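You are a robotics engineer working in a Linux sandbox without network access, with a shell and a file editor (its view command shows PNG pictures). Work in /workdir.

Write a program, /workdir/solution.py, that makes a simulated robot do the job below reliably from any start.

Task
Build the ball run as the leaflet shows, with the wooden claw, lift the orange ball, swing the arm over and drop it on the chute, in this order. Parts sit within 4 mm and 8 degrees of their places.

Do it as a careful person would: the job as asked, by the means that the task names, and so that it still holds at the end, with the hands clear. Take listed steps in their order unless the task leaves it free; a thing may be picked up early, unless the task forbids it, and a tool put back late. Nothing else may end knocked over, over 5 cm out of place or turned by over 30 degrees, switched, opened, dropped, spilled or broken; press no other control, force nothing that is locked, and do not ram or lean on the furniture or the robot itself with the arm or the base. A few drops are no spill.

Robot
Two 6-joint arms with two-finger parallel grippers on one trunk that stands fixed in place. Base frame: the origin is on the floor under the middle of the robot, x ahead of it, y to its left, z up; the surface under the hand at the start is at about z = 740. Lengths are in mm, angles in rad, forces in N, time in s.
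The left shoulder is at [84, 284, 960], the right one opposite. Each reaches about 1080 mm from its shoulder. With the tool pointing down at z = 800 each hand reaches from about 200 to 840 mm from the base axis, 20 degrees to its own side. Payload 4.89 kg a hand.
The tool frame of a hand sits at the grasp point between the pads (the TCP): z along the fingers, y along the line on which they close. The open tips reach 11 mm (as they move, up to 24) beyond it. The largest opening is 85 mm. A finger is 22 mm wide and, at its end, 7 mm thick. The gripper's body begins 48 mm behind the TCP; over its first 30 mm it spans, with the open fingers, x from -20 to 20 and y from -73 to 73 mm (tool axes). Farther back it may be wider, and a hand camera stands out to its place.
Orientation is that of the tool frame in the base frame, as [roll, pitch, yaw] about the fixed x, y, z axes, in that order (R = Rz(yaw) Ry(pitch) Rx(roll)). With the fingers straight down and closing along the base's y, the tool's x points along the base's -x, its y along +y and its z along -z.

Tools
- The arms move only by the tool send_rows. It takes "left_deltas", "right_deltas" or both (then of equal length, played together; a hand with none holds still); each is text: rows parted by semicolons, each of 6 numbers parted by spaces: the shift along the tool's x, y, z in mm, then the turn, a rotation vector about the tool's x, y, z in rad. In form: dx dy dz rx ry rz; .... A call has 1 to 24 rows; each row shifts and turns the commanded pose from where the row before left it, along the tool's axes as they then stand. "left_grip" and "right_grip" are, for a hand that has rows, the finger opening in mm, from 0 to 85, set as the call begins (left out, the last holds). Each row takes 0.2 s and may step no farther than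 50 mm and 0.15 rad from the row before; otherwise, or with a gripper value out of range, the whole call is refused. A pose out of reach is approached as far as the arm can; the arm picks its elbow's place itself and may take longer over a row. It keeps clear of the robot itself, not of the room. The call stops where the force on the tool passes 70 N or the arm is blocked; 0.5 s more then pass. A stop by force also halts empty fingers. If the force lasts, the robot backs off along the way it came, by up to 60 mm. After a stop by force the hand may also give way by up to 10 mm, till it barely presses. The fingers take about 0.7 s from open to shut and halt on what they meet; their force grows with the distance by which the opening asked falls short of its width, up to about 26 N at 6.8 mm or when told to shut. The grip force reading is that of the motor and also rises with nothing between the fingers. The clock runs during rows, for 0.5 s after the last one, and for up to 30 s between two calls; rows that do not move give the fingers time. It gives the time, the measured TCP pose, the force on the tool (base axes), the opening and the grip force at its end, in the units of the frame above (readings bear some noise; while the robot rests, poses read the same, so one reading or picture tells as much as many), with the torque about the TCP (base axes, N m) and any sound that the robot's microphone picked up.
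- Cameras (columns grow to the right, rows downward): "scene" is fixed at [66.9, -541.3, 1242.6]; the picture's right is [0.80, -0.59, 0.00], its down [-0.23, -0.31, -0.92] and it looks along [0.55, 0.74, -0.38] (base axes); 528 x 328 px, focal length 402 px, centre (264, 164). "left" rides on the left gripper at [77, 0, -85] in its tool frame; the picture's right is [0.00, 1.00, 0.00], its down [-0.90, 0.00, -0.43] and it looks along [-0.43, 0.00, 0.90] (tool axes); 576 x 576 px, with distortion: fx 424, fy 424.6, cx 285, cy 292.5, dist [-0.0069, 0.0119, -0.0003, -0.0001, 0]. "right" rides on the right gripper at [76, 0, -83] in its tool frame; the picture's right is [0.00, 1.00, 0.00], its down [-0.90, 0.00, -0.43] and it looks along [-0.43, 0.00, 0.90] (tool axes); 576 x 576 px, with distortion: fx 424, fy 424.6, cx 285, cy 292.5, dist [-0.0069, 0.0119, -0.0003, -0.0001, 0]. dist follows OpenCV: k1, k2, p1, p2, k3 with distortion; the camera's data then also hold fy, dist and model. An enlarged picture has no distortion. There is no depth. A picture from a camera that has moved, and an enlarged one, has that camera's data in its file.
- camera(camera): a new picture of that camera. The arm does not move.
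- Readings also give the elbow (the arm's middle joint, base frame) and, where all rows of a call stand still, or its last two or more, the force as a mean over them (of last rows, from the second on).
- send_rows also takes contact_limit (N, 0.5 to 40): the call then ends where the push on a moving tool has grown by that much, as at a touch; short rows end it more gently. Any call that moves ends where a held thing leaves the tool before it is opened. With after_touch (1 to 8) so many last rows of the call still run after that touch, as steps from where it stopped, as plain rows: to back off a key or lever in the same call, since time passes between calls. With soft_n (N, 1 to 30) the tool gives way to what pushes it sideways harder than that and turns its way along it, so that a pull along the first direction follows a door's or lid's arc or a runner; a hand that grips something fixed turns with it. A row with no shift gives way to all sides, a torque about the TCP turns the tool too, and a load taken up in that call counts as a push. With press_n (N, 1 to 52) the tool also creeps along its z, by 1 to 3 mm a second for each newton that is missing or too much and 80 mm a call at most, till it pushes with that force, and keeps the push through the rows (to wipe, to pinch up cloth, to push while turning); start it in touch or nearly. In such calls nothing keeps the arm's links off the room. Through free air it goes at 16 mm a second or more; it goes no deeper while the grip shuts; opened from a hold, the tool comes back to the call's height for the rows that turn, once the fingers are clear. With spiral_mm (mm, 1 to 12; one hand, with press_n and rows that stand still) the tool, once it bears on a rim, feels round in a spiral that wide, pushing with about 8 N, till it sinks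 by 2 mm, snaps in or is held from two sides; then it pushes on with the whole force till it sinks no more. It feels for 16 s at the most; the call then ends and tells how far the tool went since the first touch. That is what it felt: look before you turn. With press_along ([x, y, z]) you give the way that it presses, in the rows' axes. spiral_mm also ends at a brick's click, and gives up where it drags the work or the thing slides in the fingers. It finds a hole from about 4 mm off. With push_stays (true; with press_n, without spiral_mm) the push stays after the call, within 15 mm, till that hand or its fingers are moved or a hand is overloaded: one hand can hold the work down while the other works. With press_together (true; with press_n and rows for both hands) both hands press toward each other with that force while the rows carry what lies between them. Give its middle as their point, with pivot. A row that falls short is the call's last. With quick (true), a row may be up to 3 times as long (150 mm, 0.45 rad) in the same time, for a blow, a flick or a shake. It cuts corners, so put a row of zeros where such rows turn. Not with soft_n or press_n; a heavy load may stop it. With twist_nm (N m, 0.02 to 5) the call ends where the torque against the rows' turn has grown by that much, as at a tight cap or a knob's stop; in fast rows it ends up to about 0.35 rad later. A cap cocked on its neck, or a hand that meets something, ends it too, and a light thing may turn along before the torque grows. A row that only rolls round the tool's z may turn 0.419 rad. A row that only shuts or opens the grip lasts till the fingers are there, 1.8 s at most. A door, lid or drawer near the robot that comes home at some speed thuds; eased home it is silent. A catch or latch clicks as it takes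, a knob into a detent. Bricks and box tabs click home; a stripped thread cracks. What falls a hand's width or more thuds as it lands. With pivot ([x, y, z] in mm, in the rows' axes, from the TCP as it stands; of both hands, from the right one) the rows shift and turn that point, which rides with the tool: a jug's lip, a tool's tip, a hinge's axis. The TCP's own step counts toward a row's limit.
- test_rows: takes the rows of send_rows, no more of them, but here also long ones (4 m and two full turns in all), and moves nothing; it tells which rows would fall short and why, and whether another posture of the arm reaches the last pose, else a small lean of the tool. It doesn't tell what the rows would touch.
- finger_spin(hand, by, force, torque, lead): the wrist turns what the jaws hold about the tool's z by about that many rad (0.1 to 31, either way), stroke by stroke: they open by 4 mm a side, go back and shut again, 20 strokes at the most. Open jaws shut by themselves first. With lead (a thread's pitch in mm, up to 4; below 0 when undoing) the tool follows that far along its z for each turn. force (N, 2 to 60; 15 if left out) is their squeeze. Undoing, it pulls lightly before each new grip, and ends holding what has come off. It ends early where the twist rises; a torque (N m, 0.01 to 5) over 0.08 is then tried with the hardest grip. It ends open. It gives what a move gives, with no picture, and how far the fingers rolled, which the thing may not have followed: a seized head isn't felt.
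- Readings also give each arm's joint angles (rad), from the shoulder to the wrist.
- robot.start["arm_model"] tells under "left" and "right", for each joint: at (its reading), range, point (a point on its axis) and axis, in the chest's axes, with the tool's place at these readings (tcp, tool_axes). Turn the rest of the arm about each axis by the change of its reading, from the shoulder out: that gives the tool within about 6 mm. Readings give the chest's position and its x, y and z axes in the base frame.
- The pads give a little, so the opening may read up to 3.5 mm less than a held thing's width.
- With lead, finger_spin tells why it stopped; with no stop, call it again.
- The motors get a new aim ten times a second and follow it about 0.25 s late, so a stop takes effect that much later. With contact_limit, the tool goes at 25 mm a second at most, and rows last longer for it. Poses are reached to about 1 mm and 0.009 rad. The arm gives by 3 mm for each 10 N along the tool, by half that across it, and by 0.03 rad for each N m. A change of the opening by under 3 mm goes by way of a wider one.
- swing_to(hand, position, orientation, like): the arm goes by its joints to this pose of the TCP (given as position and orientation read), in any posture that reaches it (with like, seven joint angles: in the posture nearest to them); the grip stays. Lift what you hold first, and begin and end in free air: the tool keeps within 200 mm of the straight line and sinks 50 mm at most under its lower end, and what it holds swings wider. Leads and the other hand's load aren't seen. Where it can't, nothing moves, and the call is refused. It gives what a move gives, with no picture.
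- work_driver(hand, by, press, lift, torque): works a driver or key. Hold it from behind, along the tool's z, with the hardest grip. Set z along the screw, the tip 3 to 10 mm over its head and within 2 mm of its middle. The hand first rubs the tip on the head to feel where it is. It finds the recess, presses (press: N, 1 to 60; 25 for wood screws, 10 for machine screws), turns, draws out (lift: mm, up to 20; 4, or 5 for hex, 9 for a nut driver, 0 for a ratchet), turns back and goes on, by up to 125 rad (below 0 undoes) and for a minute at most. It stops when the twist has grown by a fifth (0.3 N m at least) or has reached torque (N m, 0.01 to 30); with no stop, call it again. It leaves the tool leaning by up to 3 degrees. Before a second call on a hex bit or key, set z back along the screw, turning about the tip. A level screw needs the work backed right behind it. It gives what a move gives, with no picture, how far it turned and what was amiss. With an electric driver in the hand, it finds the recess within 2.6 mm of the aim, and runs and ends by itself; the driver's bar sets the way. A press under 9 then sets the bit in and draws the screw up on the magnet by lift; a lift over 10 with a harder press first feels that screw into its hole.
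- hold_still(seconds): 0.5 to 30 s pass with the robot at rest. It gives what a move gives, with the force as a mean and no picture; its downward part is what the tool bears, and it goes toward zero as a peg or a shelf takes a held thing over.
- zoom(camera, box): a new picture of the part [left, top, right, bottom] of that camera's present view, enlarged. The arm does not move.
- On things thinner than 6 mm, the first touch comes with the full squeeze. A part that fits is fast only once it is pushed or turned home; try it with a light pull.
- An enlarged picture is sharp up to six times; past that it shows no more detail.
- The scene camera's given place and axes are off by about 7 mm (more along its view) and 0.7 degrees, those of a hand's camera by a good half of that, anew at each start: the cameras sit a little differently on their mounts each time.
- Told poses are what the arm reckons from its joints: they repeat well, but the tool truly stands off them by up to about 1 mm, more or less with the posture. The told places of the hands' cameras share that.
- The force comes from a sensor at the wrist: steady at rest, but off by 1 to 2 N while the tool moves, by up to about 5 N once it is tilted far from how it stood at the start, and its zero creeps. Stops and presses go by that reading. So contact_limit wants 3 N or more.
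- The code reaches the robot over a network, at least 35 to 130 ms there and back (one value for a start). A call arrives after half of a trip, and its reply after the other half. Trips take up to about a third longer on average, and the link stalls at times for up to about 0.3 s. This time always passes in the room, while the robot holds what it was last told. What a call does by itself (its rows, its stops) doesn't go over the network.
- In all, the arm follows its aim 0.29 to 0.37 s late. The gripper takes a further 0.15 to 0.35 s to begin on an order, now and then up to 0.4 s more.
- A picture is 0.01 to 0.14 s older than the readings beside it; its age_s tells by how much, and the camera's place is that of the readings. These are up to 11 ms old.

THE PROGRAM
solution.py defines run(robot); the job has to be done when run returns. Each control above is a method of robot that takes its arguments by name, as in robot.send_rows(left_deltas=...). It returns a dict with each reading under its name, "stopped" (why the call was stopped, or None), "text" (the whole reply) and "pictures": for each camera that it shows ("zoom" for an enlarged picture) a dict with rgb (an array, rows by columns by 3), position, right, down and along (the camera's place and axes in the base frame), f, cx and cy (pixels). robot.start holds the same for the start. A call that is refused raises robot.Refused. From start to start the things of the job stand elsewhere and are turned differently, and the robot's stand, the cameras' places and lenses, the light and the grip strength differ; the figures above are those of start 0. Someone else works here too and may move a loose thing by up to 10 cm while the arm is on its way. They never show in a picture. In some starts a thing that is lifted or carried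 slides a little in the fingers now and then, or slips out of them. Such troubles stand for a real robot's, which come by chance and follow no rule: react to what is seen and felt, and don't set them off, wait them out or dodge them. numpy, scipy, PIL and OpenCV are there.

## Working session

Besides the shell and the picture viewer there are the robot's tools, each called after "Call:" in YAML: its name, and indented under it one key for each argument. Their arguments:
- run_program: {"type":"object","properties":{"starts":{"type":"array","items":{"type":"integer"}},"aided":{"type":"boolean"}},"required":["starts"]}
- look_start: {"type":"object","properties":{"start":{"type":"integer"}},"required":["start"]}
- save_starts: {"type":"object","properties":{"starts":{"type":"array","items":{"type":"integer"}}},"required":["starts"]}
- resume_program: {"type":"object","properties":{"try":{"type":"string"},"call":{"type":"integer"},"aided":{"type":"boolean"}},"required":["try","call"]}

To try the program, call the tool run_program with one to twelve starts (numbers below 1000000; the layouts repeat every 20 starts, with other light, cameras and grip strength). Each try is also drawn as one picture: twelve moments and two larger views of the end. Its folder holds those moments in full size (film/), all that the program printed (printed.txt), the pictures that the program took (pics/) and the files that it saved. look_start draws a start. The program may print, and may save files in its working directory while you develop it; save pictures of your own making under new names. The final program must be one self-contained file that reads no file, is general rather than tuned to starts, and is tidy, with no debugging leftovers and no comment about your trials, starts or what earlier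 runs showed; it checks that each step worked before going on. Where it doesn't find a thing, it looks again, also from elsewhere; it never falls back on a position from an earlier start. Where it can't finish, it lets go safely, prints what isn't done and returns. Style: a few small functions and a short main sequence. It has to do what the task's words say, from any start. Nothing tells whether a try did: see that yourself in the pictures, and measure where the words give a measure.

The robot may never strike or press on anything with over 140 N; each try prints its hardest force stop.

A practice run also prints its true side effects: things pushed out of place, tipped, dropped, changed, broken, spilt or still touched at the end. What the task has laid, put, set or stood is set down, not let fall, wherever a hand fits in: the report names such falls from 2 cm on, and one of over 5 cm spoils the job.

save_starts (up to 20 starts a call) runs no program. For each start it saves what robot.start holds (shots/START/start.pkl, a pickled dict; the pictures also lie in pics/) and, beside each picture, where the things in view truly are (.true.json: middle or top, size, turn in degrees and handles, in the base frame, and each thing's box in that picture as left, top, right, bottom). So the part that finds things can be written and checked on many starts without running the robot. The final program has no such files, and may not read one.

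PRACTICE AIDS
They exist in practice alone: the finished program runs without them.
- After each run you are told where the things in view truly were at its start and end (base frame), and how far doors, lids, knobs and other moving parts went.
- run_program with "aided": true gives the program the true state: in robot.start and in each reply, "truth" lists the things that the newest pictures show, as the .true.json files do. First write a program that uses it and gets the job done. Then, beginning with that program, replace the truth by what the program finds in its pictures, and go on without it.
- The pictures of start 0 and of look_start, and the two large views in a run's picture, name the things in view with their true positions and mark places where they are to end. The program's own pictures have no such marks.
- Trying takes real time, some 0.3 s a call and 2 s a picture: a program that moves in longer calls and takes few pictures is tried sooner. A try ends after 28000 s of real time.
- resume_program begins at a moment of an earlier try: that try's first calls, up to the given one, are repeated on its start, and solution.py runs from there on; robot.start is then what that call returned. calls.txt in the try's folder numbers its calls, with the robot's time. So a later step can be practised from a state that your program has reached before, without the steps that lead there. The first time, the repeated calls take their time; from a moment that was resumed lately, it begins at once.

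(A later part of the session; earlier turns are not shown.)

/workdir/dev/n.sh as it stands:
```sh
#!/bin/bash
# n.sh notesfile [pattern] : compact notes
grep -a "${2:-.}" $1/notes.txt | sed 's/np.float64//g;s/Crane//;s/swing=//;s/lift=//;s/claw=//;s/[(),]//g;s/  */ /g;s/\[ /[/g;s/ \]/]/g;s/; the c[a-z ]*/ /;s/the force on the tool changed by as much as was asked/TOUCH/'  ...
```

Call:
run_program:
  starts: [78,79,71,73,61,64,66,67,72,74,75,77]
  aided: true

```text
start 78: the program ran to its end; ended at 890 s after 454 calls; force stops 0; side effects: none; picture: runs/018_start78/film.png
truly, at the start (base frame, mm): tall trestle middle [530.0, -355.0, 802.0], turned 0.0 degrees; middle trestle middle [530.0, -410.0, 797.0], turned 0.0 degrees; short trestle middle [530.0, -300.0, 793.0], turned 0.0 degrees; long card chute middle [430.0, -74.0, 761.0], turned 67.0 degrees; cloth tape roll middle [500.0, 222.0, 778.0], turned 100.0 degrees; green backstop middle [530.0, -465.0, 803.0], turned 0.0 degrees; wooden claw middle [548.0, 49.0, 910.0], turned to 0.0 degrees (shut 0.0, open 22.0); orange ball middle [515.0, 80.0, 804.0], turned 90.0 degrees; claw finger middle [533.0, 98.0, 910.0], turned to 0.0 degrees (shut 0.0, open 22.0); arm boom middle [645.0, 80.0, 905.0], turned to 34.8 degrees (shut 0.0, open 35.0); orange t-shirt middle [862.0, 301.0, 1085.0], its own corners (two of the hem, then the upper outer ends) [[835.0, 343.0, 1051.0], [872.0, 304.0, 1051.0], [838.0, 192.0, 1051.0], [828.0, 270.0, 1051.0]], the middle of its top edge [847.0, 279.0, 1120.0], 16% lying open; purple t-shirt middle [868.0, -450.0, 1085.0], its own corners (two of the hem, then the upper outer ends) [[919.0, -461.0, 1052.0], [913.0, -424.0, 1051.0], [841.0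, -391.0, 1051.0], [874.0, -561.0, 1057.0]], the middle of its top edge [820.0, -463.0, 1051.0], 17% lying open; arm turret middle [685.0, 80.0, 796.0], turned to 0.0 degrees (shut 0.0, open 90.0); course plate middle [685.0, -210.0, 761.0], turned -90.0 degrees
truly, at the end (base frame, mm): tall trestle middle [686.0, -84.0, 803.0], turned 0.0 degrees; middle trestle middle [686.0, -154.0, 798.0], turned 0.0 degrees; short trestle middle [686.0, -224.0, 793.0], turned 0.0 degrees; long card chute middle [685.0, -162.0, 837.0], turned -90.0 degrees; cloth tape roll middle [687.0, -292.0, 787.0], turned 22.0 degrees; green backstop middle [686.0, -355.0, 804.0], turned 1.0 degrees; wooden claw middle [721.0, -52.0, 899.0], turned to 22.0 degrees (shut 0.0, open 22.0); orange ball middle [669.0, -300.0, 784.0], turned 104.0 degrees; claw finger middle [657.0, -71.0, 900.0], turned to 22.0 degrees (shut 0.0, open 22.0); arm boom middle [685.0, 38.0, 903.0], turned to 32.1 degrees (shut 0.0, open 35.0); arm deck middle [610.0, -120.0, 765.0], turned -90.0 degrees; purple t-shirt middle [868.0, -450.0, 1085.0], its own corners (two of the hem, then the upper outer ends) [[919.0, -461.0, 1052.0], [913.0, -424.0, 1051.0], [841.0, -391.0, 1051.0], [874.0, -561.0, 1057.0]], the middle of its top edge [820.0, -463.0, 1051.0], 17% lying open; arm turret middle [685.0, 80.0, 796.0], turned to 90.0 degrees (shut 0.0, open 90.0); course plate middle [686.0, -209.0, 761.0], turned -90.0 degrees; ball run leaflet middle [885.0, -120.0, 873.0], turned -90.0 degrees
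truly, parts that move: wooden claw turns from 0 (shut) to 22 (open) degrees: 0 at the start, 0 to 22 on the way, 22 at the end; claw finger turns from 0 (shut) to 22 (open) degrees: 0 at the start, 0 to 22 on the way, 22 at the end; arm boom turns from 0 (shut) to 35 (open) degrees: 34.8 at the start, -0 to 34.8 on the way, 32.1 at the end; arm turret turns from 0 (shut) to 90 (open) degrees: 0 at the start, 0 to 90 on the way, 90 at the end
The ball run is built, and the ball has rolled down the chute into the tape roll.

start 79: the program ran to its end; ended at 892 s after 436 calls; force stops 0; side effects: none; picture: runs/018_start79/film.png
truly, at the start (base frame, mm): tall trestle middle [630.0, -355.0, 802.0], turned 0.0 degrees; middle trestle middle [630.0, -410.0, 797.0], turned 0.0 degrees; short trestle middle [630.0, -300.0, 793.0], turned 0.0 degrees; long card chute middle [617.0, -93.0, 772.0], turned 112.0 degrees; cloth tape roll middle [678.0, 194.0, 778.0], turned -135.0 degrees; green backstop middle [630.0, -465.0, 803.0], turned 0.0 degrees; wooden claw middle [648.0, 49.0, 910.0], turned to 0.0 degrees (shut 0.0, open 22.0); orange ball middle [615.0, 80.0, 804.0], turned 90.0 degrees; claw finger middle [633.0, 98.0, 910.0], turned to 0.0 degrees (shut 0.0, open 22.0); arm boom middle [745.0, 80.0, 905.0], turned to 34.8 degrees (shut 0.0, open 35.0); arm turret middle [785.0, 80.0, 796.0], turned to 0.0 degrees (shut 0.0, open 90.0); arm deck middle [710.0, -120.0, 765.0], turned -90.0 degrees
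truly, at the end (base frame, mm): tall trestle middle [786.0, -85.0, 803.0], turned 0.0 degrees; middle trestle middle [786.0, -153.0, 798.0], turned 0.0 degrees; short trestle middle [786.0, -224.0, 793.0], turned -1.0 degrees; long card chute middle [786.0, -163.0, 837.0], turned -90.0 degrees; cloth tape roll middle [785.0, -295.0, 787.0], turned -176.0 degrees; green backstop middle [786.0, -355.0, 804.0], turned 0.0 degrees; wooden claw middle [821.0, -53.0, 899.0], turned to 22.0 degrees (shut 0.0, open 22.0); orange ball middle [768.0, -308.0, 784.0], turned 81.0 degrees; claw finger middle [757.0, -71.0, 900.0], turned to 22.0 degrees (shut 0.0, open 22.0); arm boom middle [785.0, 37.0, 903.0], turned to 31.8 degrees (shut 0.0, open 35.0); arm deck middle [710.0, -120.0, 765.0], turned -90.0 degrees; purple t-shirt middle [968.0, -450.0, 1085.0], its own corners (two of the hem, then the upper outer ends) [[1019.0, -461.0, 1052.0], [1013.0, -424.0, 1051.0], [941.0, -391.0, 1051.0], [974.0, -561.0, 1057.0]], the middle of its top edge [920.0, -463.0, 1051.0], 17% lying open; arm turret middle [785.0, 80.0, 796.0], turned to 90.0 degrees (shut 0.0, open 90.0); course plate middle [786.0, -209.0, 761.0], turned -90.0 degrees; ball run leaflet middle [985.0, -120.0, 873.0], turned -90.0 degrees
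truly, parts that move: wooden claw turns from 0 (shut) to 22 (open) degrees: 0 at the start, 0 to 22 on the way, 22 at the end; claw finger turns from 0 (shut) to 22 (open) degrees: 0 at the start, 0 to 22 on the way, 22 at the end; arm boom turns from 0 (shut) to 35 (open) degrees: 34.8 at the start, -0 to 34.8 on the way, 31.8 at the end; arm turret turns from 0 (shut) to 90 (open) degrees: 0 at the start, 0 to 90 on the way, 90 at the end
The ball run is built, and the ball has rolled down the chute into the tape roll.

start 71: the program ran to its end; ended at 913 s after 455 calls; force stops 0; side effects: none; picture: runs/018_start71/film.png
truly, at the start (base frame, mm): tall trestle middle [580.0, -255.0, 802.0], turned 0.0 degrees; middle trestle middle [580.0, -310.0, 797.0], turned 0.0 degrees; short trestle middle [580.0, -200.0, 793.0], turned 0.0 degrees; long card chute middle [479.0, 179.0, 759.0], turned -87.0 degrees; cloth tape roll middle [608.0, 312.0, 778.0], turned 8.0 degrees; green backstop middle [580.0, -365.0, 803.0], turned 0.0 degrees; wooden claw middle [598.0, 149.0, 910.0], turned to 0.0 degrees (shut 0.0, open 22.0); orange ball middle [565.0, 180.0, 804.0], turned 90.0 degrees; claw finger middle [583.0, 198.0, 910.0], turned to 0.0 degrees (shut 0.0, open 22.0); arm boom middle [695.0, 180.0, 905.0], turned to 34.8 degrees (shut 0.0, open 35.0); purple t-shirt middle [918.0, -350.0, 1085.0], its own corners (two of the hem, then the upper outer ends) [[969.0, -361.0, 1052.0], [963.0, -324.0, 1051.0], [891.0, -291.0, 1051.0], [924.0, -461.0, 1057.0]], the middle of its top edge [870.0, -363.0, 1051.0], 17% lying open; arm turret middle [735.0, 180.0, 796.0], turned to 0.0 degrees (shut 0.0, open 90.0); orange t-shirt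 middle [912.0, 401.0, 1085.0], its own corners (two of the hem, then the upper outer ends) [[885.0, 443.0, 1051.0], [922.0, 404.0, 1051.0], [888.0, 292.0, 1051.0], [878.0, 370.0, 1051.0]], the middle of its top edge [897.0, 379.0, 1120.0], 16% lying open; course plate middle [735.0, -110.0, 761.0], turned -90.0 degrees
truly, at the end (base frame, mm): tall trestle middle [735.0, 15.0, 803.0], turned 0.0 degrees; middle trestle middle [736.0, -56.0, 798.0], turned 0.0 degrees; short trestle middle [736.0, -126.0, 793.0], turned 0.0 degrees; long card chute middle [736.0, -62.0, 838.0], turned -90.0 degrees; cloth tape roll middle [735.0, -195.0, 787.0], turned -94.0 degrees; green backstop middle [735.0, -257.0, 804.0], turned 0.0 degrees; wooden claw middle [770.0, 48.0, 900.0], turned to 22.0 degrees (shut 0.0, open 22.0); orange ball middle [722.0, -197.0, 784.0], turned 57.0 degrees; claw finger middle [706.0, 29.0, 901.0], turned to 22.0 degrees (shut 0.0, open 22.0); arm boom middle [735.0, 138.0, 904.0], turned to 32.3 degrees (shut 0.0, open 35.0); arm deck middle [660.0, -20.0, 765.0], turned -90.0 degrees; purple t-shirt middle [918.0, -350.0, 1085.0], its own corners (two of the hem, then the upper outer ends) [[969.0, -361.0, 1052.0], [963.0, -324.0, 1051.0], [891.0, -291.0, 1051.0], [924.0, -461.0, 1057.0]], the middle of its top edge [870.0, -363.0, 1051.0], 17% lying open; arm turret middle [735.0, 180.0, 796.0], turned to 89.7 degrees (shut 0.0, open 90.0); course plate middle [735.0, -111.0, 761.0], turned -90.0 degrees; ball run leaflet middle [935.0, -20.0, 873.0], turned -90.0 degrees
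truly, parts that move: wooden claw turns from 0 (shut) to 22 (open) degrees: 0 at the start, 0 to 22 on the way, 22 at the end; claw finger turns from 0 (shut) to 22 (open) degrees: 0 at the start, 0 to 22 on the way, 22 at the end; arm boom turns from 0 (shut) to 35 (open) degrees: 34.8 at the start, 0 to 34.8 on the way, 32.3 at the end; arm turret turns from 0 (shut) to 90 (open) degrees: 0 at the start, 0 to 90 on the way, 89.7 at the end
The ball run is built, and the ball has rolled down the chute into the tape roll.

start 73: the program ran to its end; ended at 974 s after 471 calls; force stops 0; side effects: none; picture: runs/018_start73/film.png
truly, at the start (base frame, mm): tall trestle middle [530.0, -305.0, 802.0], turned 0.0 degrees; middle trestle middle [530.0, -360.0, 797.0], turned 0.0 degrees; short trestle middle [530.0, -250.0, 793.0], turned 0.0 degrees; long card chute middle [436.0, 152.0, 762.0], turned -87.0 degrees; cloth tape roll middle [565.0, 341.0, 776.0], turned -147.0 degrees; green backstop middle [530.0, -415.0, 803.0], turned 0.0 degrees; wooden claw middle [548.0, 99.0, 910.0], turned to 0.0 degrees (shut 0.0, open 22.0); orange ball middle [515.0, 130.0, 804.0], turned 90.0 degrees; purple t-shirt middle [868.0, -400.0, 1085.0], its own corners (two of the hem, then the upper outer ends) [[919.0, -411.0, 1052.0], [913.0, -374.0, 1051.0], [841.0, -341.0, 1051.0], [874.0, -512.0, 1057.0]], the middle of its top edge [819.0, -413.0, 1051.0], 17% lying open; claw finger middle [533.0, 148.0, 910.0], turned to 0.0 degrees (shut 0.0, open 22.0); arm boom middle [645.0, 130.0, 905.0], turned to 34.8 degrees (shut 0.0, open 35.0); arm turret middle [685.0, 130.0, 796.0], turned to 0.0 degrees (shut 0.0, open 90.0); course plate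 middle [685.0, -160.0, 761.0], turned -90.0 degrees
truly, at the end (base frame, mm): tall trestle middle [685.0, -34.0, 803.0], turned 0.0 degrees; middle trestle middle [685.0, -104.0, 798.0], turned 0.0 degrees; short trestle middle [685.0, -174.0, 793.0], turned 0.0 degrees; long card chute middle [685.0, -112.0, 837.0], turned -90.0 degrees; cloth tape roll middle [686.0, -246.0, 787.0], turned 45.0 degrees; green backstop middle [685.0, -305.0, 804.0], turned -1.0 degrees; wooden claw middle [721.0, -4.0, 896.0], turned to 22.0 degrees (shut 0.0, open 22.0); orange ball middle [679.0, -261.0, 784.0], turned 137.0 degrees; claw finger middle [657.0, -23.0, 897.0], turned to 22.0 degrees (shut 0.0, open 22.0); arm boom middle [685.0, 86.0, 902.0], turned to 30.6 degrees (shut 0.0, open 35.0); arm deck middle [610.0, -70.0, 765.0], turned -90.0 degrees; purple t-shirt middle [868.0, -400.0, 1085.0], its own corners (two of the hem, then the upper outer ends) [[919.0, -411.0, 1052.0], [913.0, -374.0, 1051.0], [841.0, -341.0, 1051.0], [874.0, -512.0, 1057.0]], the middle of its top edge [819.0, -413.0, 1051.0], 17% lying open; arm turret middle [685.0, 130.0, 796.0], turned to 90.0 degrees (shut 0.0, open 90.0); course plate middle [685.0, -159.0, 761.0], turned -90.0 degrees; ball run leaflet middle [884.0, -47.0, 873.0], turned -90.0 degrees
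truly, parts that move: wooden claw turns from 0 (shut) to 22 (open) degrees: 0 at the start, 0 to 22 on the way, 22 at the end; claw finger turns from 0 (shut) to 22 (open) degrees: 0 at the start, 0 to 22 on the way, 22 at the end; arm boom turns from 0 (shut) to 35 (open) degrees: 34.8 at the start, -0 to 34.8 on the way, 30.6 at the end; arm turret turns from 0 (shut) to 90 (open) degrees: 0 at the start, 0 to 90 on the way, 90 at the end
The ball run is built, and the ball has rolled down the chute into the tape roll.

start 61: the program ran to its end; ended at 771 s after 400 calls; force stops 0; side effects: none; picture: runs/018_start61/film.png
truly, at the start (base frame, mm): tall trestle middle [680.0, -355.0, 802.0], turned 0.0 degrees; middle trestle middle [680.0, -410.0, 797.0], turned 0.0 degrees; short trestle middle [680.0, -300.0, 793.0], turned 0.0 degrees; long card chute middle [680.0, -173.0, 773.0], turned 86.0 degrees; cloth tape roll middle [565.0, 15.0, 772.0], turned -163.0 degrees; green backstop middle [680.0, -465.0, 803.0], turned 0.0 degrees; wooden claw middle [698.0, 49.0, 910.0], turned to 0.0 degrees (shut 0.0, open 22.0); orange ball middle [665.0, 80.0, 804.0], turned 90.0 degrees; claw finger middle [683.0, 98.0, 910.0], turned to 0.0 degrees (shut 0.0, open 22.0); arm boom middle [795.0, 80.0, 905.0], turned to 34.8 degrees (shut 0.0, open 35.0); purple t-shirt middle [1018.0, -450.0, 1085.0], its own corners (two of the hem, then the upper outer ends) [[1069.0, -461.0, 1052.0], [1063.0, -424.0, 1051.0], [991.0, -391.0, 1051.0], [1024.0, -562.0, 1057.0]], the middle of its top edge [969.0, -463.0, 1051.0], 17% lying open; arm turret middle [835.0, 80.0, 796.0], turned to 0.0 degrees (shut 0.0, open 90.0)
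truly, at the end (base frame, mm): tall trestle middle [835.0, -86.0, 803.0], turned 0.0 degrees; middle trestle middle [835.0, -156.0, 798.0], turned 0.0 degrees; short trestle middle [835.0, -226.0, 793.0], turned 0.0 degrees; long card chute middle [835.0, -163.0, 838.0], turned -90.0 degrees; cloth tape roll middle [836.0, -296.0, 787.0], turned 138.0 degrees; green backstop middle [834.0, -356.0, 804.0], turned 0.0 degrees; wooden claw middle [871.0, -53.0, 898.0], turned to 22.0 degrees (shut 0.0, open 22.0); orange ball middle [821.0, -310.0, 784.0], turned 99.0 degrees; claw finger middle [807.0, -72.0, 899.0], turned to 22.0 degrees (shut 0.0, open 22.0); arm boom middle [835.0, 37.0, 903.0], turned to 31.5 degrees (shut 0.0, open 35.0); arm deck middle [760.0, -120.0, 765.0], turned -90.0 degrees; purple t-shirt middle [1018.0, -450.0, 1085.0], its own corners (two of the hem, then the upper outer ends) [[1069.0, -461.0, 1052.0], [1063.0, -424.0, 1051.0], [991.0, -391.0, 1051.0], [1024.0, -562.0, 1057.0]], the middle of its top edge [969.0, -463.0, 1051.0], 17% lying open; arm turret middle [835.0, 80.0, 796.0], turned to 90.0 degrees (shut 0.0, open 90.0); course plate middle [835.0, -211.0, 761.0], turned -90.0 degrees; ball run leaflet middle [1035.0, -120.0, 873.0], turned -90.0 degrees
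truly, parts that move: wooden claw turns from 0 (shut) to 22 (open) degrees: 0 at the start, 0 to 22 on the way, 22 at the end; claw finger turns from 0 (shut) to 22 (open) degrees: 0 at the start, 0 to 22 on the way, 22 at the end; arm boom turns from 0 (shut) to 35 (open) degrees: 34.8 at the start, -0 to 34.8 on the way, 31.5 at the end; arm turret turns from 0 (shut) to 90 (open) degrees: 0 at the start, 0 to 90 on the way, 90 at the end
The ball run is built, and the ball has rolled down the chute into the tape roll.

start 64: the program ran to its end; ended at 958 s after 483 calls; force stops 0; side effects: none; picture: runs/018_start64/film.png
truly, at the start (base frame, mm): tall trestle middle [580.0, -255.0, 802.0], turned 0.0 degrees; middle trestle middle [580.0, -310.0, 797.0], turned 0.0 degrees; short trestle middle [580.0, -200.0, 793.0], turned 0.0 degrees; long card chute middle [571.0, 45.0, 772.0], turned -84.0 degrees; cloth tape roll middle [482.0, 297.0, 774.0], turned -73.0 degrees; green backstop middle [580.0, -365.0, 803.0], turned 0.0 degrees; wooden claw middle [598.0, 149.0, 910.0], turned to 0.0 degrees (shut 0.0, open 22.0); orange ball middle [565.0, 180.0, 804.0], turned 90.0 degrees; claw finger middle [583.0, 198.0, 910.0], turned to 0.0 degrees (shut 0.0, open 22.0); arm boom middle [695.0, 180.0, 905.0], turned to 34.8 degrees (shut 0.0, open 35.0); purple t-shirt middle [918.0, -350.0, 1085.0], its own corners (two of the hem, then the upper outer ends) [[969.0, -361.0, 1052.0], [963.0, -324.0, 1051.0], [891.0, -291.0, 1051.0], [924.0, -462.0, 1057.0]], the middle of its top edge [869.0, -363.0, 1051.0], 17% lying open; arm turret middle [735.0, 180.0, 796.0], turned to 0.0 degrees (shut 0.0, open 90.0); arm deck middle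 [660.0, -20.0, 765.0], turned -90.0 degrees; course plate middle [735.0, -110.0, 761.0], turned -90.0 degrees
truly, at the end (base frame, mm): tall trestle middle [735.0, 14.0, 803.0], turned 0.0 degrees; middle trestle middle [736.0, -56.0, 798.0], turned 0.0 degrees; short trestle middle [736.0, -126.0, 793.0], turned 0.0 degrees; long card chute middle [735.0, -64.0, 838.0], turned -90.0 degrees; cloth tape roll middle [735.0, -194.0, 787.0], turned -114.0 degrees; green backstop middle [736.0, -257.0, 804.0], turned 1.0 degrees; wooden claw middle [770.0, 46.0, 896.0], turned to 21.3 degrees (shut 0.0, open 22.0); orange ball middle [714.0, -197.0, 784.0], turned 63.0 degrees; claw finger middle [707.0, 27.0, 897.0], turned to 21.3 degrees (shut 0.0, open 22.0); arm boom middle [735.0, 136.0, 902.0], turned to 30.8 degrees (shut 0.0, open 35.0); arm deck middle [660.0, -20.0, 765.0], turned -90.0 degrees; purple t-shirt middle [918.0, -350.0, 1085.0], its own corners (two of the hem, then the upper outer ends) [[969.0, -361.0, 1052.0], [963.0, -324.0, 1051.0], [891.0, -291.0, 1051.0], [924.0, -462.0, 1057.0]], the middle of its top edge [869.0, -363.0, 1051.0], 17% lying open; arm turret middle [735.0, 180.0, 796.0], turned to 90.0 degrees (shut 0.0, open 90.0); course plate middle [735.0, -111.0, 761.0], turned -90.0 degrees; ball run leaflet middle [935.0, -20.0, 873.0], turned -90.0 degrees
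truly, parts that move: wooden claw turns from 0 (shut) to 22 (open) degrees: 0 at the start, 0 to 21.3 on the way, 21.3 at the end; claw finger turns from 0 (shut) to 22 (open) degrees: 0 at the start, 0 to 21.3 on the way, 21.3 at the end; arm boom turns from 0 (shut) to 35 (open) degrees: 34.8 at the start, -0 to 34.8 on the way, 30.8 at the end; arm turret turns from 0 (shut) to 90 (open) degrees: 0 at the start, 0 to 90 on the way, 90 at the end
The ball run is built, and the ball has rolled down the chute into the tape roll.

start 66: the program ran to its end; ended at 982 s after 481 calls; force stops 0; side effects: none; picture: runs/018_start66/film.png
truly, at the start (base frame, mm): tall trestle middle [530.0, -205.0, 802.0], turned 0.0 degrees; middle trestle middle [530.0, -260.0, 797.0], turned 0.0 degrees; short trestle middle [530.0, -150.0, 793.0], turned 0.0 degrees; long card chute middle [537.0, 80.0, 773.0], turned -99.0 degrees; cloth tape roll middle [556.0, 391.0, 778.0], turned 160.0 degrees; green backstop middle [530.0, -315.0, 803.0], turned 0.0 degrees; wooden claw middle [548.0, 199.0, 910.0], turned to 0.0 degrees (shut 0.0, open 22.0); orange ball middle [515.0, 230.0, 804.0], turned 90.0 degrees; claw finger middle [533.0, 248.0, 910.0], turned to 0.0 degrees (shut 0.0, open 22.0); arm boom middle [645.0, 230.0, 905.0], turned to 34.8 degrees (shut 0.0, open 35.0); purple t-shirt middle [868.0, -300.0, 1085.0], its own corners (two of the hem, then the upper outer ends) [[919.0, -311.0, 1052.0], [913.0, -274.0, 1051.0], [841.0, -241.0, 1051.0], [874.0, -412.0, 1057.0]], the middle of its top edge [819.0, -313.0, 1051.0], 17% lying open; course plate middle [685.0, -60.0, 761.0], turned -90.0 degrees; arm turret middle [685.0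, 230.0, 796.0], turned to 0.0 degrees (shut 0.0, open 90.0); arm deck middle [610.0, 30.0, 765.0], turned -90.0 degrees
truly, at the end (base frame, mm): tall trestle middle [685.0, 65.0, 803.0], turned -1.0 degrees; middle trestle middle [685.0, -5.0, 798.0], turned 0.0 degrees; short trestle middle [684.0, -74.0, 793.0], turned -1.0 degrees; long card chute middle [684.0, -13.0, 837.0], turned -90.0 degrees; cloth tape roll middle [684.0, -145.0, 787.0], turned 62.0 degrees; green backstop middle [684.0, -206.0, 804.0], turned 0.0 degrees; wooden claw middle [719.0, 98.0, 901.0], turned to 21.6 degrees (shut 0.0, open 22.0); orange ball middle [664.0, -152.0, 784.0], turned 39.0 degrees; claw finger middle [656.0, 79.0, 902.0], turned to 21.6 degrees (shut 0.0, open 22.0); arm boom middle [685.0, 188.0, 904.0], turned to 32.8 degrees (shut 0.0, open 35.0); arm deck middle [610.0, 30.0, 765.0], turned -90.0 degrees; purple t-shirt middle [868.0, -300.0, 1085.0], its own corners (two of the hem, then the upper outer ends) [[919.0, -311.0, 1052.0], [913.0, -274.0, 1051.0], [841.0, -241.0, 1051.0], [874.0, -412.0, 1057.0]], the middle of its top edge [819.0, -313.0, 1051.0], 17% lying open; arm turret middle [685.0, 230.0, 796.0], turned to 89.5 degrees (shut 0.0, open 90.0); course plate middle [685.0, -59.0, 761.0], turned -90.0 degrees; ball run leaflet middle [885.0, 30.0, 873.0], turned -90.0 degrees
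truly, parts that move: wooden claw turns from 0 (shut) to 22 (open) degrees: 0 at the start, 0 to 22 on the way, 21.6 at the end; claw finger turns from 0 (shut) to 22 (open) degrees: 0 at the start, 0 to 22 on the way, 21.6 at the end; arm boom turns from 0 (shut) to 35 (open) degrees: 34.8 at the start, -0 to 34.8 on the way, 32.8 at the end; arm turret turns from 0 (shut) to 90 (open) degrees: 0 at the start, 0 to 89.7 on the way, 89.5 at the end
The ball run is built, and the ball has rolled down the chute into the tape roll.

start 67: the program ran to its end; ended at 1172 s after 515 calls; force stops 0; side effects: none; picture: runs/018_start67/film.png
truly, at the start (base frame, mm): tall trestle middle [730.0, -305.0, 802.0], turned 0.0 degrees; middle trestle middle [730.0, -360.0, 797.0], turned 0.0 degrees; short trestle middle [730.0, -250.0, 793.0], turned 0.0 degrees; long card chute middle [761.0, -40.0, 772.0], turned -96.0 degrees; cloth tape roll middle [696.0, 277.0, 778.0], turned -122.0 degrees; green backstop middle [730.0, -415.0, 803.0], turned 0.0 degrees; wooden claw middle [748.0, 99.0, 910.0], turned to 0.0 degrees (shut 0.0, open 22.0); orange ball middle [715.0, 130.0, 804.0], turned 90.0 degrees; claw finger middle [733.0, 148.0, 910.0], turned to 0.0 degrees (shut 0.0, open 22.0); arm boom middle [845.0, 130.0, 905.0], turned to 34.8 degrees (shut 0.0, open 35.0)
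truly, at the end (base frame, mm): short trestle middle [886.0, -175.0, 793.0], turned 0.0 degrees; long card chute middle [761.0, -40.0, 772.0], turned -96.0 degrees; cloth tape roll middle [884.0, -245.0, 787.0], turned 164.0 degrees; green backstop middle [802.0, -314.0, 761.0], turned -1.0 degrees; wooden claw middle [747.0, 99.0, 905.0], turned to 1.2 degrees (shut 0.0, open 22.0); orange ball middle [715.0, 130.0, 804.0], turned 90.0 degrees; course plate middle [886.0, -160.0, 761.0], turned -90.0 degrees; claw finger middle [731.0, 149.0, 904.0], turned to 1.2 degrees (shut 0.0, open 22.0); purple t-shirt middle [1068.0, -400.0, 1085.0], its own corners (two of the hem, then the upper outer ends) [[1119.0, -411.0, 1052.0], [1113.0, -374.0, 1051.0], [1041.0, -341.0, 1051.0], [1074.0, -512.0, 1057.0]], the middle of its top edge [1019.0, -413.0, 1051.0], 17% lying open; arm boom middle [843.0, 130.0, 904.0], turned to 32.7 degrees (shut 0.0, open 35.0); arm deck middle [810.0, -70.0, 765.0], turned -90.0 degrees; arm turret middle [885.0, 130.0, 796.0], turned to 0.0 degrees (shut 0.0, open 90.0); ball run leaflet middle [1085.0, -70.0, 873.0], turned -90.0 degrees
truly, parts that move: wooden claw turns from 0 (shut) to 22 (open) degrees: 0 at the start, 0 to 1.2 on the way, 1.2 at the end; claw finger turns from 0 (shut) to 22 (open) degrees: 0 at the start, 0 to 1.2 on the way, 1.2 at the end; arm boom turns from 0 (shut) to 35 (open) degrees: 34.8 at the start, 32.7 to 34.8 on the way, 32.7 at the end; arm turret turns from 0 (shut) to 90 (open) degrees: 0 at the start, 0 to 0 on the way, 0 at the end
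Stopped: the backstop would not go into its place. Not done: fit the backstop, fit the chute, lift the ball with the claw, swing the arm over, drop the ball on the chute.

start 72: the program ran to its end; ended at 1184 s after 590 calls; force stops 0; side effects: none; picture: runs/018_start72/film.png
truly, at the start (base frame, mm): tall trestle middle [530.0, -255.0, 802.0], turned 0.0 degrees; middle trestle middle [530.0, -310.0, 797.0], turned 0.0 degrees; short trestle middle [530.0, -200.0, 793.0], turned 0.0 degrees; long card chute middle [539.0, -89.0, 773.0], turned -125.0 degrees; cloth tape roll middle [492.0, 393.0, 775.0], turned -157.0 degrees; green backstop middle [530.0, -365.0, 803.0], turned 0.0 degrees; wooden claw middle [548.0, 149.0, 910.0], turned to 0.0 degrees (shut 0.0, open 22.0); orange ball middle [515.0, 180.0, 804.0], turned 90.0 degrees; claw finger middle [533.0, 198.0, 910.0], turned to 0.0 degrees (shut 0.0, open 22.0); arm boom middle [645.0, 180.0, 905.0], turned to 34.8 degrees (shut 0.0, open 35.0); arm turret middle [685.0, 180.0, 796.0], turned to 0.0 degrees (shut 0.0, open 90.0); purple t-shirt middle [868.0, -350.0, 1085.0], its own corners (two of the hem, then the upper outer ends) [[919.0, -361.0, 1052.0], [913.0, -324.0, 1051.0], [841.0, -291.0, 1051.0], [874.0, -462.0, 1057.0]], the middle of its top edge [819.0, -363.0, 1051.0], 17% lying open; course plate middle [685.0, -110.0, 761.0], turned -90.0 degrees
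truly, at the end (base frame, mm): tall trestle middle [685.0, 14.0, 803.0], turned -1.0 degrees; middle trestle middle [685.0, -56.0, 798.0], turned 179.0 degrees; short trestle middle [684.0, -126.0, 793.0], turned -1.0 degrees; long card chute middle [684.0, -63.0, 838.0], turned -90.0 degrees; cloth tape roll middle [685.0, -195.0, 787.0], turned 66.0 degrees; green backstop middle [684.0, -257.0, 804.0], turned 0.0 degrees; wooden claw middle [721.0, 47.0, 898.0], turned to 22.0 degrees (shut 0.0, open 22.0); orange ball middle [665.0, -198.0, 784.0], turned 59.0 degrees; claw finger middle [657.0, 28.0, 899.0], turned to 22.0 degrees (shut 0.0, open 22.0); arm boom middle [685.0, 137.0, 903.0], turned to 31.6 degrees (shut 0.0, open 35.0); arm deck middle [610.0, -20.0, 765.0], turned -90.0 degrees; purple t-shirt middle [868.0, -350.0, 1085.0], its own corners (two of the hem, then the upper outer ends) [[919.0, -361.0, 1052.0], [913.0, -324.0, 1051.0], [841.0, -291.0, 1051.0], [874.0, -462.0, 1057.0]], the middle of its top edge [819.0, -363.0, 1051.0], 17% lying open; arm turret middle [685.0, 180.0, 796.0], turned to 90.0 degrees (shut 0.0, open 90.0); course plate middle [685.0, -111.0, 761.0], turned -90.0 degrees; ball run leaflet middle [885.0, -20.0, 873.0], turned -90.0 degrees
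truly, parts that move: wooden claw turns from 0 (shut) to 22 (open) degrees: 0 at the start, 0 to 22 on the way, 22 at the end; claw finger turns from 0 (shut) to 22 (open) degrees: 0 at the start, 0 to 22 on the way, 22 at the end; arm boom turns from 0 (shut) to 35 (open) degrees: 34.8 at the start, -0 to 34.8 on the way, 31.6 at the end; arm turret turns from 0 (shut) to 90 (open) degrees: 0 at the start, 0 to 90 on the way, 90 at the end
The ball run is built, and the ball has rolled down the chute into the tape roll.

start 74: the program ran to its end; ended at 919 s after 461 calls; force stops 0; side effects: none; picture: runs/018_start74/film.png
truly, at the start (base frame, mm): tall trestle middle [580.0, -155.0, 802.0], turned 0.0 degrees; middle trestle middle [580.0, -210.0, 797.0], turned 0.0 degrees; short trestle middle [580.0, -100.0, 793.0], turned 0.0 degrees; long card chute middle [482.0, 24.0, 765.0], turned 70.0 degrees; cloth tape roll middle [651.0, 416.0, 778.0], turned 70.0 degrees; green backstop middle [580.0, -265.0, 803.0], turned 0.0 degrees; wooden claw middle [598.0, 249.0, 910.0], turned to 0.0 degrees (shut 0.0, open 22.0); orange ball middle [565.0, 280.0, 804.0], turned 90.0 degrees; arm boom middle [695.0, 280.0, 905.0], turned to 34.8 degrees (shut 0.0, open 35.0); claw finger middle [583.0, 298.0, 910.0], turned to 0.0 degrees (shut 0.0, open 22.0); orange t-shirt middle [912.0, 501.0, 1085.0], its own corners (two of the hem, then the upper outer ends) [[885.0, 543.0, 1051.0], [922.0, 504.0, 1051.0], [888.0, 392.0, 1051.0], [878.0, 470.0, 1051.0]], the middle of its top edge [897.0, 479.0, 1120.0], 16% lying open; arm turret middle [735.0, 280.0, 796.0], turned to 0.0 degrees (shut 0.0, open 90.0); purple t-shirt middle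 [918.0, -250.0, 1085.0], its own corners (two of the hem, then the upper outer ends) [[969.0, -261.0, 1052.0], [963.0, -224.0, 1051.0], [891.0, -191.0, 1051.0], [924.0, -362.0, 1057.0]], the middle of its top edge [869.0, -263.0, 1051.0], 17% lying open; course plate middle [735.0, -10.0, 761.0], turned -90.0 degrees; arm deck middle [660.0, 80.0, 765.0], turned -90.0 degrees
truly, at the end (base frame, mm): tall trestle middle [735.0, 114.0, 803.0], turned 0.0 degrees; middle trestle middle [736.0, 44.0, 798.0], turned -1.0 degrees; short trestle middle [736.0, -26.0, 793.0], turned 0.0 degrees; long card chute middle [736.0, 37.0, 838.0], turned -90.0 degrees; cloth tape roll middle [736.0, -96.0, 787.0], turned 93.0 degrees; green backstop middle [735.0, -157.0, 804.0], turned 0.0 degrees; wooden claw middle [771.0, 145.0, 892.0], turned to 21.6 degrees (shut 0.0, open 22.0); orange ball middle [724.0, -108.0, 784.0], turned 111.0 degrees; claw finger middle [707.0, 126.0, 892.0], turned to 21.6 degrees (shut 0.0, open 22.0); arm boom middle [735.0, 235.0, 901.0], turned to 29.0 degrees (shut 0.0, open 35.0); arm deck middle [660.0, 80.0, 765.0], turned -90.0 degrees; purple t-shirt middle [918.0, -250.0, 1085.0], its own corners (two of the hem, then the upper outer ends) [[969.0, -261.0, 1052.0], [963.0, -224.0, 1051.0], [891.0, -191.0, 1051.0], [924.0, -362.0, 1057.0]], the middle of its top edge [869.0, -263.0, 1051.0], 17% lying open; arm turret middle [735.0, 280.0, 796.0], turned to 90.0 degrees (shut 0.0, open 90.0); course plate middle [735.0, -11.0, 761.0], turned -90.0 degrees; ball run leaflet middle [935.0, 80.0, 873.0], turned -90.0 degrees
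truly, parts that move: wooden claw turns from 0 (shut) to 22 (open) degrees: 0 at the start, 0 to 22 on the way, 21.6 at the end; arm boom turns from 0 (shut) to 35 (open) degrees: 34.8 at the start, -0 to 34.8 on the way, 29 at the end; claw finger turns from 0 (shut) to 22 (open) degrees: 0 at the start, 0 to 22 on the way, 21.6 at the end; arm turret turns from 0 (shut) to 90 (open) degrees: 0 at the start, 0 to 90 on the way, 90 at the end
The ball run is built, and the ball has rolled down the chute into the tape roll.

start 75: the program ran to its end; ended at 974 s after 483 calls; force stops 0; side effects: none; picture: runs/018_start75/film.png
truly, at the start (base frame, mm): tall trestle middle [530.0, -355.0, 802.0], turned 0.0 degrees; middle trestle middle [530.0, -410.0, 797.0], turned 0.0 degrees; short trestle middle [530.0, -300.0, 793.0], turned 0.0 degrees; long card chute middle [486.0, -126.0, 773.0], turned 47.0 degrees; cloth tape roll middle [460.0, 268.0, 774.0], turned -20.0 degrees; green backstop middle [530.0, -465.0, 803.0], turned 0.0 degrees; wooden claw middle [548.0, 49.0, 910.0], turned to 0.0 degrees (shut 0.0, open 22.0); orange ball middle [515.0, 80.0, 804.0], turned 90.0 degrees; claw finger middle [533.0, 98.0, 910.0], turned to 0.0 degrees (shut 0.0, open 22.0); arm boom middle [645.0, 80.0, 905.0], turned to 34.8 degrees (shut 0.0, open 35.0); arm turret middle [685.0, 80.0, 796.0], turned to 0.0 degrees (shut 0.0, open 90.0); course plate middle [685.0, -210.0, 761.0], turned -90.0 degrees; orange t-shirt middle [862.0, 301.0, 1085.0], its own corners (two of the hem, then the upper outer ends) [[835.0, 343.0, 1051.0], [872.0, 304.0, 1051.0], [838.0, 192.0, 1051.0], [828.0, 270.0, 1051.0]], the middle of its top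 edge [847.0, 279.0, 1120.0], 16% lying open; purple t-shirt middle [868.0, -450.0, 1085.0], its own corners (two of the hem, then the upper outer ends) [[919.0, -461.0, 1052.0], [913.0, -424.0, 1051.0], [841.0, -391.0, 1051.0], [874.0, -562.0, 1057.0]], the middle of its top edge [819.0, -463.0, 1051.0], 17% lying open; arm deck middle [610.0, -120.0, 765.0], turned -90.0 degrees
truly, at the end (base frame, mm): tall trestle middle [685.0, -86.0, 803.0], turned 0.0 degrees; middle trestle middle [685.0, -156.0, 798.0], turned 0.0 degrees; short trestle middle [685.0, -226.0, 793.0], turned 0.0 degrees; long card chute middle [685.0, -163.0, 838.0], turned -90.0 degrees; cloth tape roll middle [685.0, -296.0, 787.0], turned -97.0 degrees; green backstop middle [685.0, -357.0, 804.0], turned 0.0 degrees; wooden claw middle [720.0, -53.0, 899.0], turned to 22.0 degrees (shut 0.0, open 22.0); orange ball middle [665.0, -289.0, 784.0], turned 18.0 degrees; claw finger middle [657.0, -72.0, 900.0], turned to 22.0 degrees (shut 0.0, open 22.0); arm boom middle [685.0, 37.0, 903.0], turned to 32.0 degrees (shut 0.0, open 35.0); arm deck middle [610.0, -120.0, 765.0], turned -90.0 degrees; purple t-shirt middle [868.0, -450.0, 1085.0], its own corners (two of the hem, then the upper outer ends) [[919.0, -461.0, 1052.0], [913.0, -424.0, 1051.0], [841.0, -391.0, 1051.0], [874.0, -562.0, 1057.0]], the middle of its top edge [819.0, -463.0, 1051.0], 17% lying open; arm turret middle [685.0, 80.0, 796.0], turned to 90.0 degrees (shut 0.0, open 90.0); course plate middle [686.0, -211.0, 761.0], turned -90.0 degrees; ball run leaflet middle [885.0, -120.0, 873.0], turned -90.0 degrees
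truly, parts that move: wooden claw turns from 0 (shut) to 22 (open) degrees: 0 at the start, 0 to 22 on the way, 22 at the end; claw finger turns from 0 (shut) to 22 (open) degrees: 0 at the start, 0 to 22 on the way, 22 at the end; arm boom turns from 0 (shut) to 35 (open) degrees: 34.8 at the start, -0 to 34.8 on the way, 32 at the end; arm turret turns from 0 (shut) to 90 (open) degrees: 0 at the start, 0 to 90 on the way, 90 at the end
The ball run is built, and the ball has rolled down the chute into the tape roll.

start 77: the program ran to its end; ended at 858 s after 447 calls; force stops 0; side effects: none; picture: runs/018_start77/film.png
truly, at the start (base frame, mm): tall trestle middle [530.0, -205.0, 802.0], turned 0.0 degrees; middle trestle middle [530.0, -260.0, 797.0], turned 0.0 degrees; short trestle middle [530.0, -150.0, 793.0], turned 0.0 degrees; long card chute middle [502.0, 67.0, 770.0], turned 140.0 degrees; cloth tape roll middle [456.0, 418.0, 774.0], turned 39.0 degrees; green backstop middle [530.0, -315.0, 803.0], turned 0.0 degrees; wooden claw middle [548.0, 199.0, 910.0], turned to 0.0 degrees (shut 0.0, open 22.0); orange ball middle [515.0, 230.0, 804.0], turned 90.0 degrees; claw finger middle [533.0, 248.0, 910.0], turned to 0.0 degrees (shut 0.0, open 22.0); arm boom middle [645.0, 230.0, 905.0], turned to 34.8 degrees (shut 0.0, open 35.0); orange t-shirt middle [862.0, 451.0, 1085.0], its own corners (two of the hem, then the upper outer ends) [[835.0, 493.0, 1051.0], [872.0, 454.0, 1051.0], [838.0, 342.0, 1051.0], [828.0, 420.0, 1051.0]], the middle of its top edge [847.0, 429.0, 1120.0], 16% lying open; purple t-shirt middle [868.0, -300.0, 1085.0], its own corners (two of the hem, then the upper outer ends)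 [[919.0, -311.0, 1052.0], [913.0, -274.0, 1051.0], [841.0, -241.0, 1051.0], [874.0, -412.0, 1057.0]], the middle of its top edge [819.0, -313.0, 1051.0], 17% lying open; arm turret middle [685.0, 230.0, 796.0], turned to 0.0 degrees (shut 0.0, open 90.0); course plate middle [685.0, -60.0, 761.0], turned -90.0 degrees; arm deck middle [610.0, 30.0, 765.0], turned -90.0 degrees
truly, at the end (base frame, mm): tall trestle middle [684.0, 64.0, 803.0], turned 0.0 degrees; middle trestle middle [684.0, -6.0, 798.0], turned 1.0 degrees; short trestle middle [685.0, -76.0, 793.0], turned 0.0 degrees; long card chute middle [685.0, -13.0, 838.0], turned -90.0 degrees; cloth tape roll middle [686.0, -146.0, 787.0], turned -61.0 degrees; green backstop middle [684.0, -207.0, 804.0], turned 0.0 degrees; wooden claw middle [720.0, 96.0, 896.0], turned to 22.0 degrees (shut 0.0, open 22.0); orange ball middle [672.0, -163.0, 784.0], turned 144.0 degrees; claw finger middle [656.0, 78.0, 897.0], turned to 22.0 degrees (shut 0.0, open 22.0); arm boom middle [685.0, 186.0, 902.0], turned to 30.7 degrees (shut 0.0, open 35.0); arm deck middle [610.0, 30.0, 765.0], turned -90.0 degrees; purple t-shirt middle [868.0, -300.0, 1085.0], its own corners (two of the hem, then the upper outer ends) [[919.0, -311.0, 1052.0], [913.0, -274.0, 1051.0], [841.0, -241.0, 1051.0], [874.0, -412.0, 1057.0]], the middle of its top edge [819.0, -313.0, 1051.0], 17% lying open; arm turret middle [685.0, 230.0, 796.0], turned to 89.9 degrees (shut 0.0, open 90.0); course plate middle [684.0, -61.0, 761.0], turned -90.0 degrees; ball run leaflet middle [887.0, 30.0, 873.0], turned -91.0 degrees
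truly, parts that move: wooden claw turns from 0 (shut) to 22 (open) degrees: 0 at the start, 0 to 22 on the way, 22 at the end; claw finger turns from 0 (shut) to 22 (open) degrees: 0 at the start, 0 to 22 on the way, 22 at the end; arm boom turns from 0 (shut) to 35 (open) degrees: 34.8 at the start, -0 to 34.8 on the way, 30.7 at the end; arm turret turns from 0 (shut) to 90 (open) degrees: 0 at the start, 0 to 90 on the way, 89.9 at the end
The ball run is built, and the ball has rolled down the chute into the tape roll.
```

```bash
cd /workdir; ls; ls runs | tail -20; wc -l work.py; dev/n.sh runs/018_start67 'backstop\|plan\|TROUBLE\|FAILED' 260 | head -100
```

```text
dev
notes.txt
pics
runs
shots
solution.py
start0
work.py
017_start60
017_start62
017_start65
017_start68
017_start70
017_start71
017_start73
017_start79
018_start61
018_start64
018_start66
018_start67
018_start71
018_start72
018_start73
018_start74
018_start75
018_start77
018_start78
018_start79
1142 work.py
123 plan 6.45 right 20 [-158. -435. 82. 0. -22. -0.] -> [-3. -165. 83. 0. -22. 0.]
204 plan 6.76 right 20 [-158. -490. 72. -0. -8. -0.] -> [-3. -235. 73. 0. -8. 0.]
313 plan 6.45 right 20 [-157. -380. 62. 0. -22. -0.] -> [-3. -305. 63. 0. -22. 0.]
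382 plan 14.03 left 32 [-189. 190. 41. 0. 2. 0.] -> [-302. -88. 28. -10. 0. 0.]
446 plan 6.09 right 32 [-295. -170. 27. 20. -0. -0.] -> [-28. -408. 51. -40. 0. 0.]
529 inspect backstop 67 0.39 [-154.2 -545.7 48.9 -0. 0.1 -0.3] TRUE [-155 -545 49] y0 t0 [0.38 0.18 0.28 0.2]
529 plan 6.44 right 20 [-157. -545. 95. 0. -22. -0.] -> [-3. -436. 96. 0. -22. 0.]
560 TROUBLE the backstop slipped or met something on its way TRUE [-83 -444 7] y-1 t90
566 inspect backstop 71 0.08 [-55.8 -512.2 100.5 92.2 60.3 92.2] TRUE [-83 -444 7] y-1 t90 [0.07 0.08 0.06 0.07]
574 search backstop 73 [-76. -490. 20.] 0.39 [-82.7 -444.5 6.1 179.3 6.5 90.]
587 inspect backstop 75 0.46 [-82.6 -444.3 6.6 179.2 7.4 89.9] TRUE [-83 -444 7] y-1 t90 [0.46 0.18 0.33 0.11]
587 plan 27.65 right 64 [-85. -436. 26. -94. -20. 8.] -> [-293. -250. 43. -30. 70. 0.]
620 TROUBLE the fingers met something on their way to the backstop TRUE [-83 -444 7] y-1 t90
633 inspect backstop 79 0.48 [-82.5 -444.5 6.3 179.3 7.5 89.9] TRUE [-83 -444 7] y-1 t90 [0.48 0.19 0.35 0.13]
633 plan 30.75 right 70 [-85. -452. 26. -95. -32. 9.] -> [-292. -250. 27. -30. 58. -0.]
667 TROUBLE the fingers met something on their way to the backstop TRUE [-83 -444 7] y-1 t90
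680 inspect backstop 83 0.46 [-82.6 -444.7 6.2 179.2 7.2 89.9] TRUE [-83 -444 7] y-1 t90 [0.46 0.18 0.34 0.13]
718 plan 33.6 right 64 [-85. -453. 26. -95. -32. 8.] -> [-292. -250. 27. -30. 58. 0.]
753 TROUBLE the left hand stopped in row 1 right hand: the held thing left the tool TRUE [-83 -444 7] y-1 t90
765 inspect backstop 95 0.48 [-82.3 -443.9 6.4 179.5 7.3 89.9] TRUE [-83 -444 7] y-1 t90 [0.48 0.15 0.35 0.13]
765 plan 37.52 right 70 [-85. -452. 27. -95. -32. 8.] -> [0. -456. 42. -90. 58. 0.]
793 TROUBLE the fingers met something on their way to the backstop TRUE [-83 -444 7] y-1 t90
806 inspect backstop 97 0.51 [-82.3 -444.2 6.2 179.3 7.3 90.2] TRUE [-83 -444 7] y-1 t90 [0.51 0.13 0.38 0.08]
806 plan 40.59 right 64 [-85. -452. 24. 89. 0. -7.] -> [-318. -240. 7. -0. 0. -0.]
830 TROUBLE the fingers met something on their way to the backstop TRUE [-83 -444 7] y-1 t90
837 inspect backstop 99 0.52 [-82.3 -444.1 6.1 179.4 7.4 90.1] TRUE [-83 -444 7] y-1 t90 [0.52 0.12 0.38 0.13]
837 plan 35.47 right 64 [-85. -436. 26. -93. -20. 8.] -> [-293. -250. 43. -30. 70. 0.]
867 TROUBLE the fingers met something on their way to the backstop TRUE [-83 -444 7] y-1 t90
880 inspect backstop 101 0.47 [-82.1 -444.1 5.9 179.4 6.8 90.3] TRUE [-83 -444 7] y-1 t90 [0.47 0.19 0.33 0.07]
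880 plan 40.6 right 64 [-85. -452. 26. -95. -32. 8.] -> [0. -456. 42. -90. 58. 0.]
913 TROUBLE the fingers met something on their way to the backstop TRUE [-83 -444 7] y-1 t90
926 inspect backstop 103 0.49 [-82.3 -444.1 6. 179.4 7.3 90.] TRUE [-83 -444 7] y-1 t90 [0.49 0.14 0.37 0.13]
926 plan 34.05 right 70 [-85. -452. 26. -95. -32. 9.] -> [-292. -250. 27. -30. 58. -0.]
960 TROUBLE the fingers met something on their way to the backstop TRUE [-83 -444 7] y-1 t90
972 inspect backstop 105 0.48 [-82.3 -444.1 6.3 179.4 7.2 90.] TRUE [-83 -444 7] y-1 t90 [0.48 0.12 0.34 0.06]
972 plan 34.45 right 64 [-85. -452. 26. -95. -32. 8.] -> [0. -456. 42. -90. 58. 0.]
1004 TROUBLE the fingers met something on their way to the backstop TRUE [-83 -444 7] y-1 t90
1016 inspect backstop 107 0.4 [-82.1 -443.9 6.2 179.3 7. 90.] TRUE [-83 -444 7] y-1 t90 [0.39 0.11 0.32 0.05]
1016 plan 40.52 right 70 [-84. -436. 26. 92. -20. -7.] -> [-302. -240. 9. -0. -20. -0.]
1042 TROUBLE the fingers met something on their way to the backstop TRUE [-83 -444 7] y-1 t90
1048 inspect backstop 109 0.47 [-82.2 -444.1 6. 179.3 7.4 90.3] TRUE [-83 -444 7] y-1 t90 [0.47 0.13 0.35 0.12]
1048 plan 37.06 right 70 [-85. -452. 26. -95. -32. 9.] -> [0. -456. 42. -90. 58. 0.]
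1080 TROUBLE the fingers met something on their way to the backstop TRUE [-83 -444 7] y-1 t90
1092 inspect backstop 111 0.45 [-82.4 -444.1 6.3 179.4 7.2 90.1] TRUE [-83 -444 7] y-1 t90 [0.45 0.19 0.33 0.11]
1092 plan 41.36 right 64 [-85. -452. 26. -95. -32. 8.] -> [0. -456. 42. -90. 58. 0.]
1124 TROUBLE the fingers met something on their way to the backstop TRUE [-83 -444 7] y-1 t90
1136 inspect backstop 113 0.45 [-82.3 -444.1 6.4 179.5 7.2 90.1] TRUE [-83 -444 7] y-1 t90 [0.45 0.1 0.33 0.12]
1136 plan 52.74 right 70 [-85. -452. 26. -88. 20. 8.] -> [-303. -126. 9. 30. 20. -0.]
1166 TROUBLE the fingers met something on their way to the backstop TRUE [-83 -444 7] y-1 t90
```

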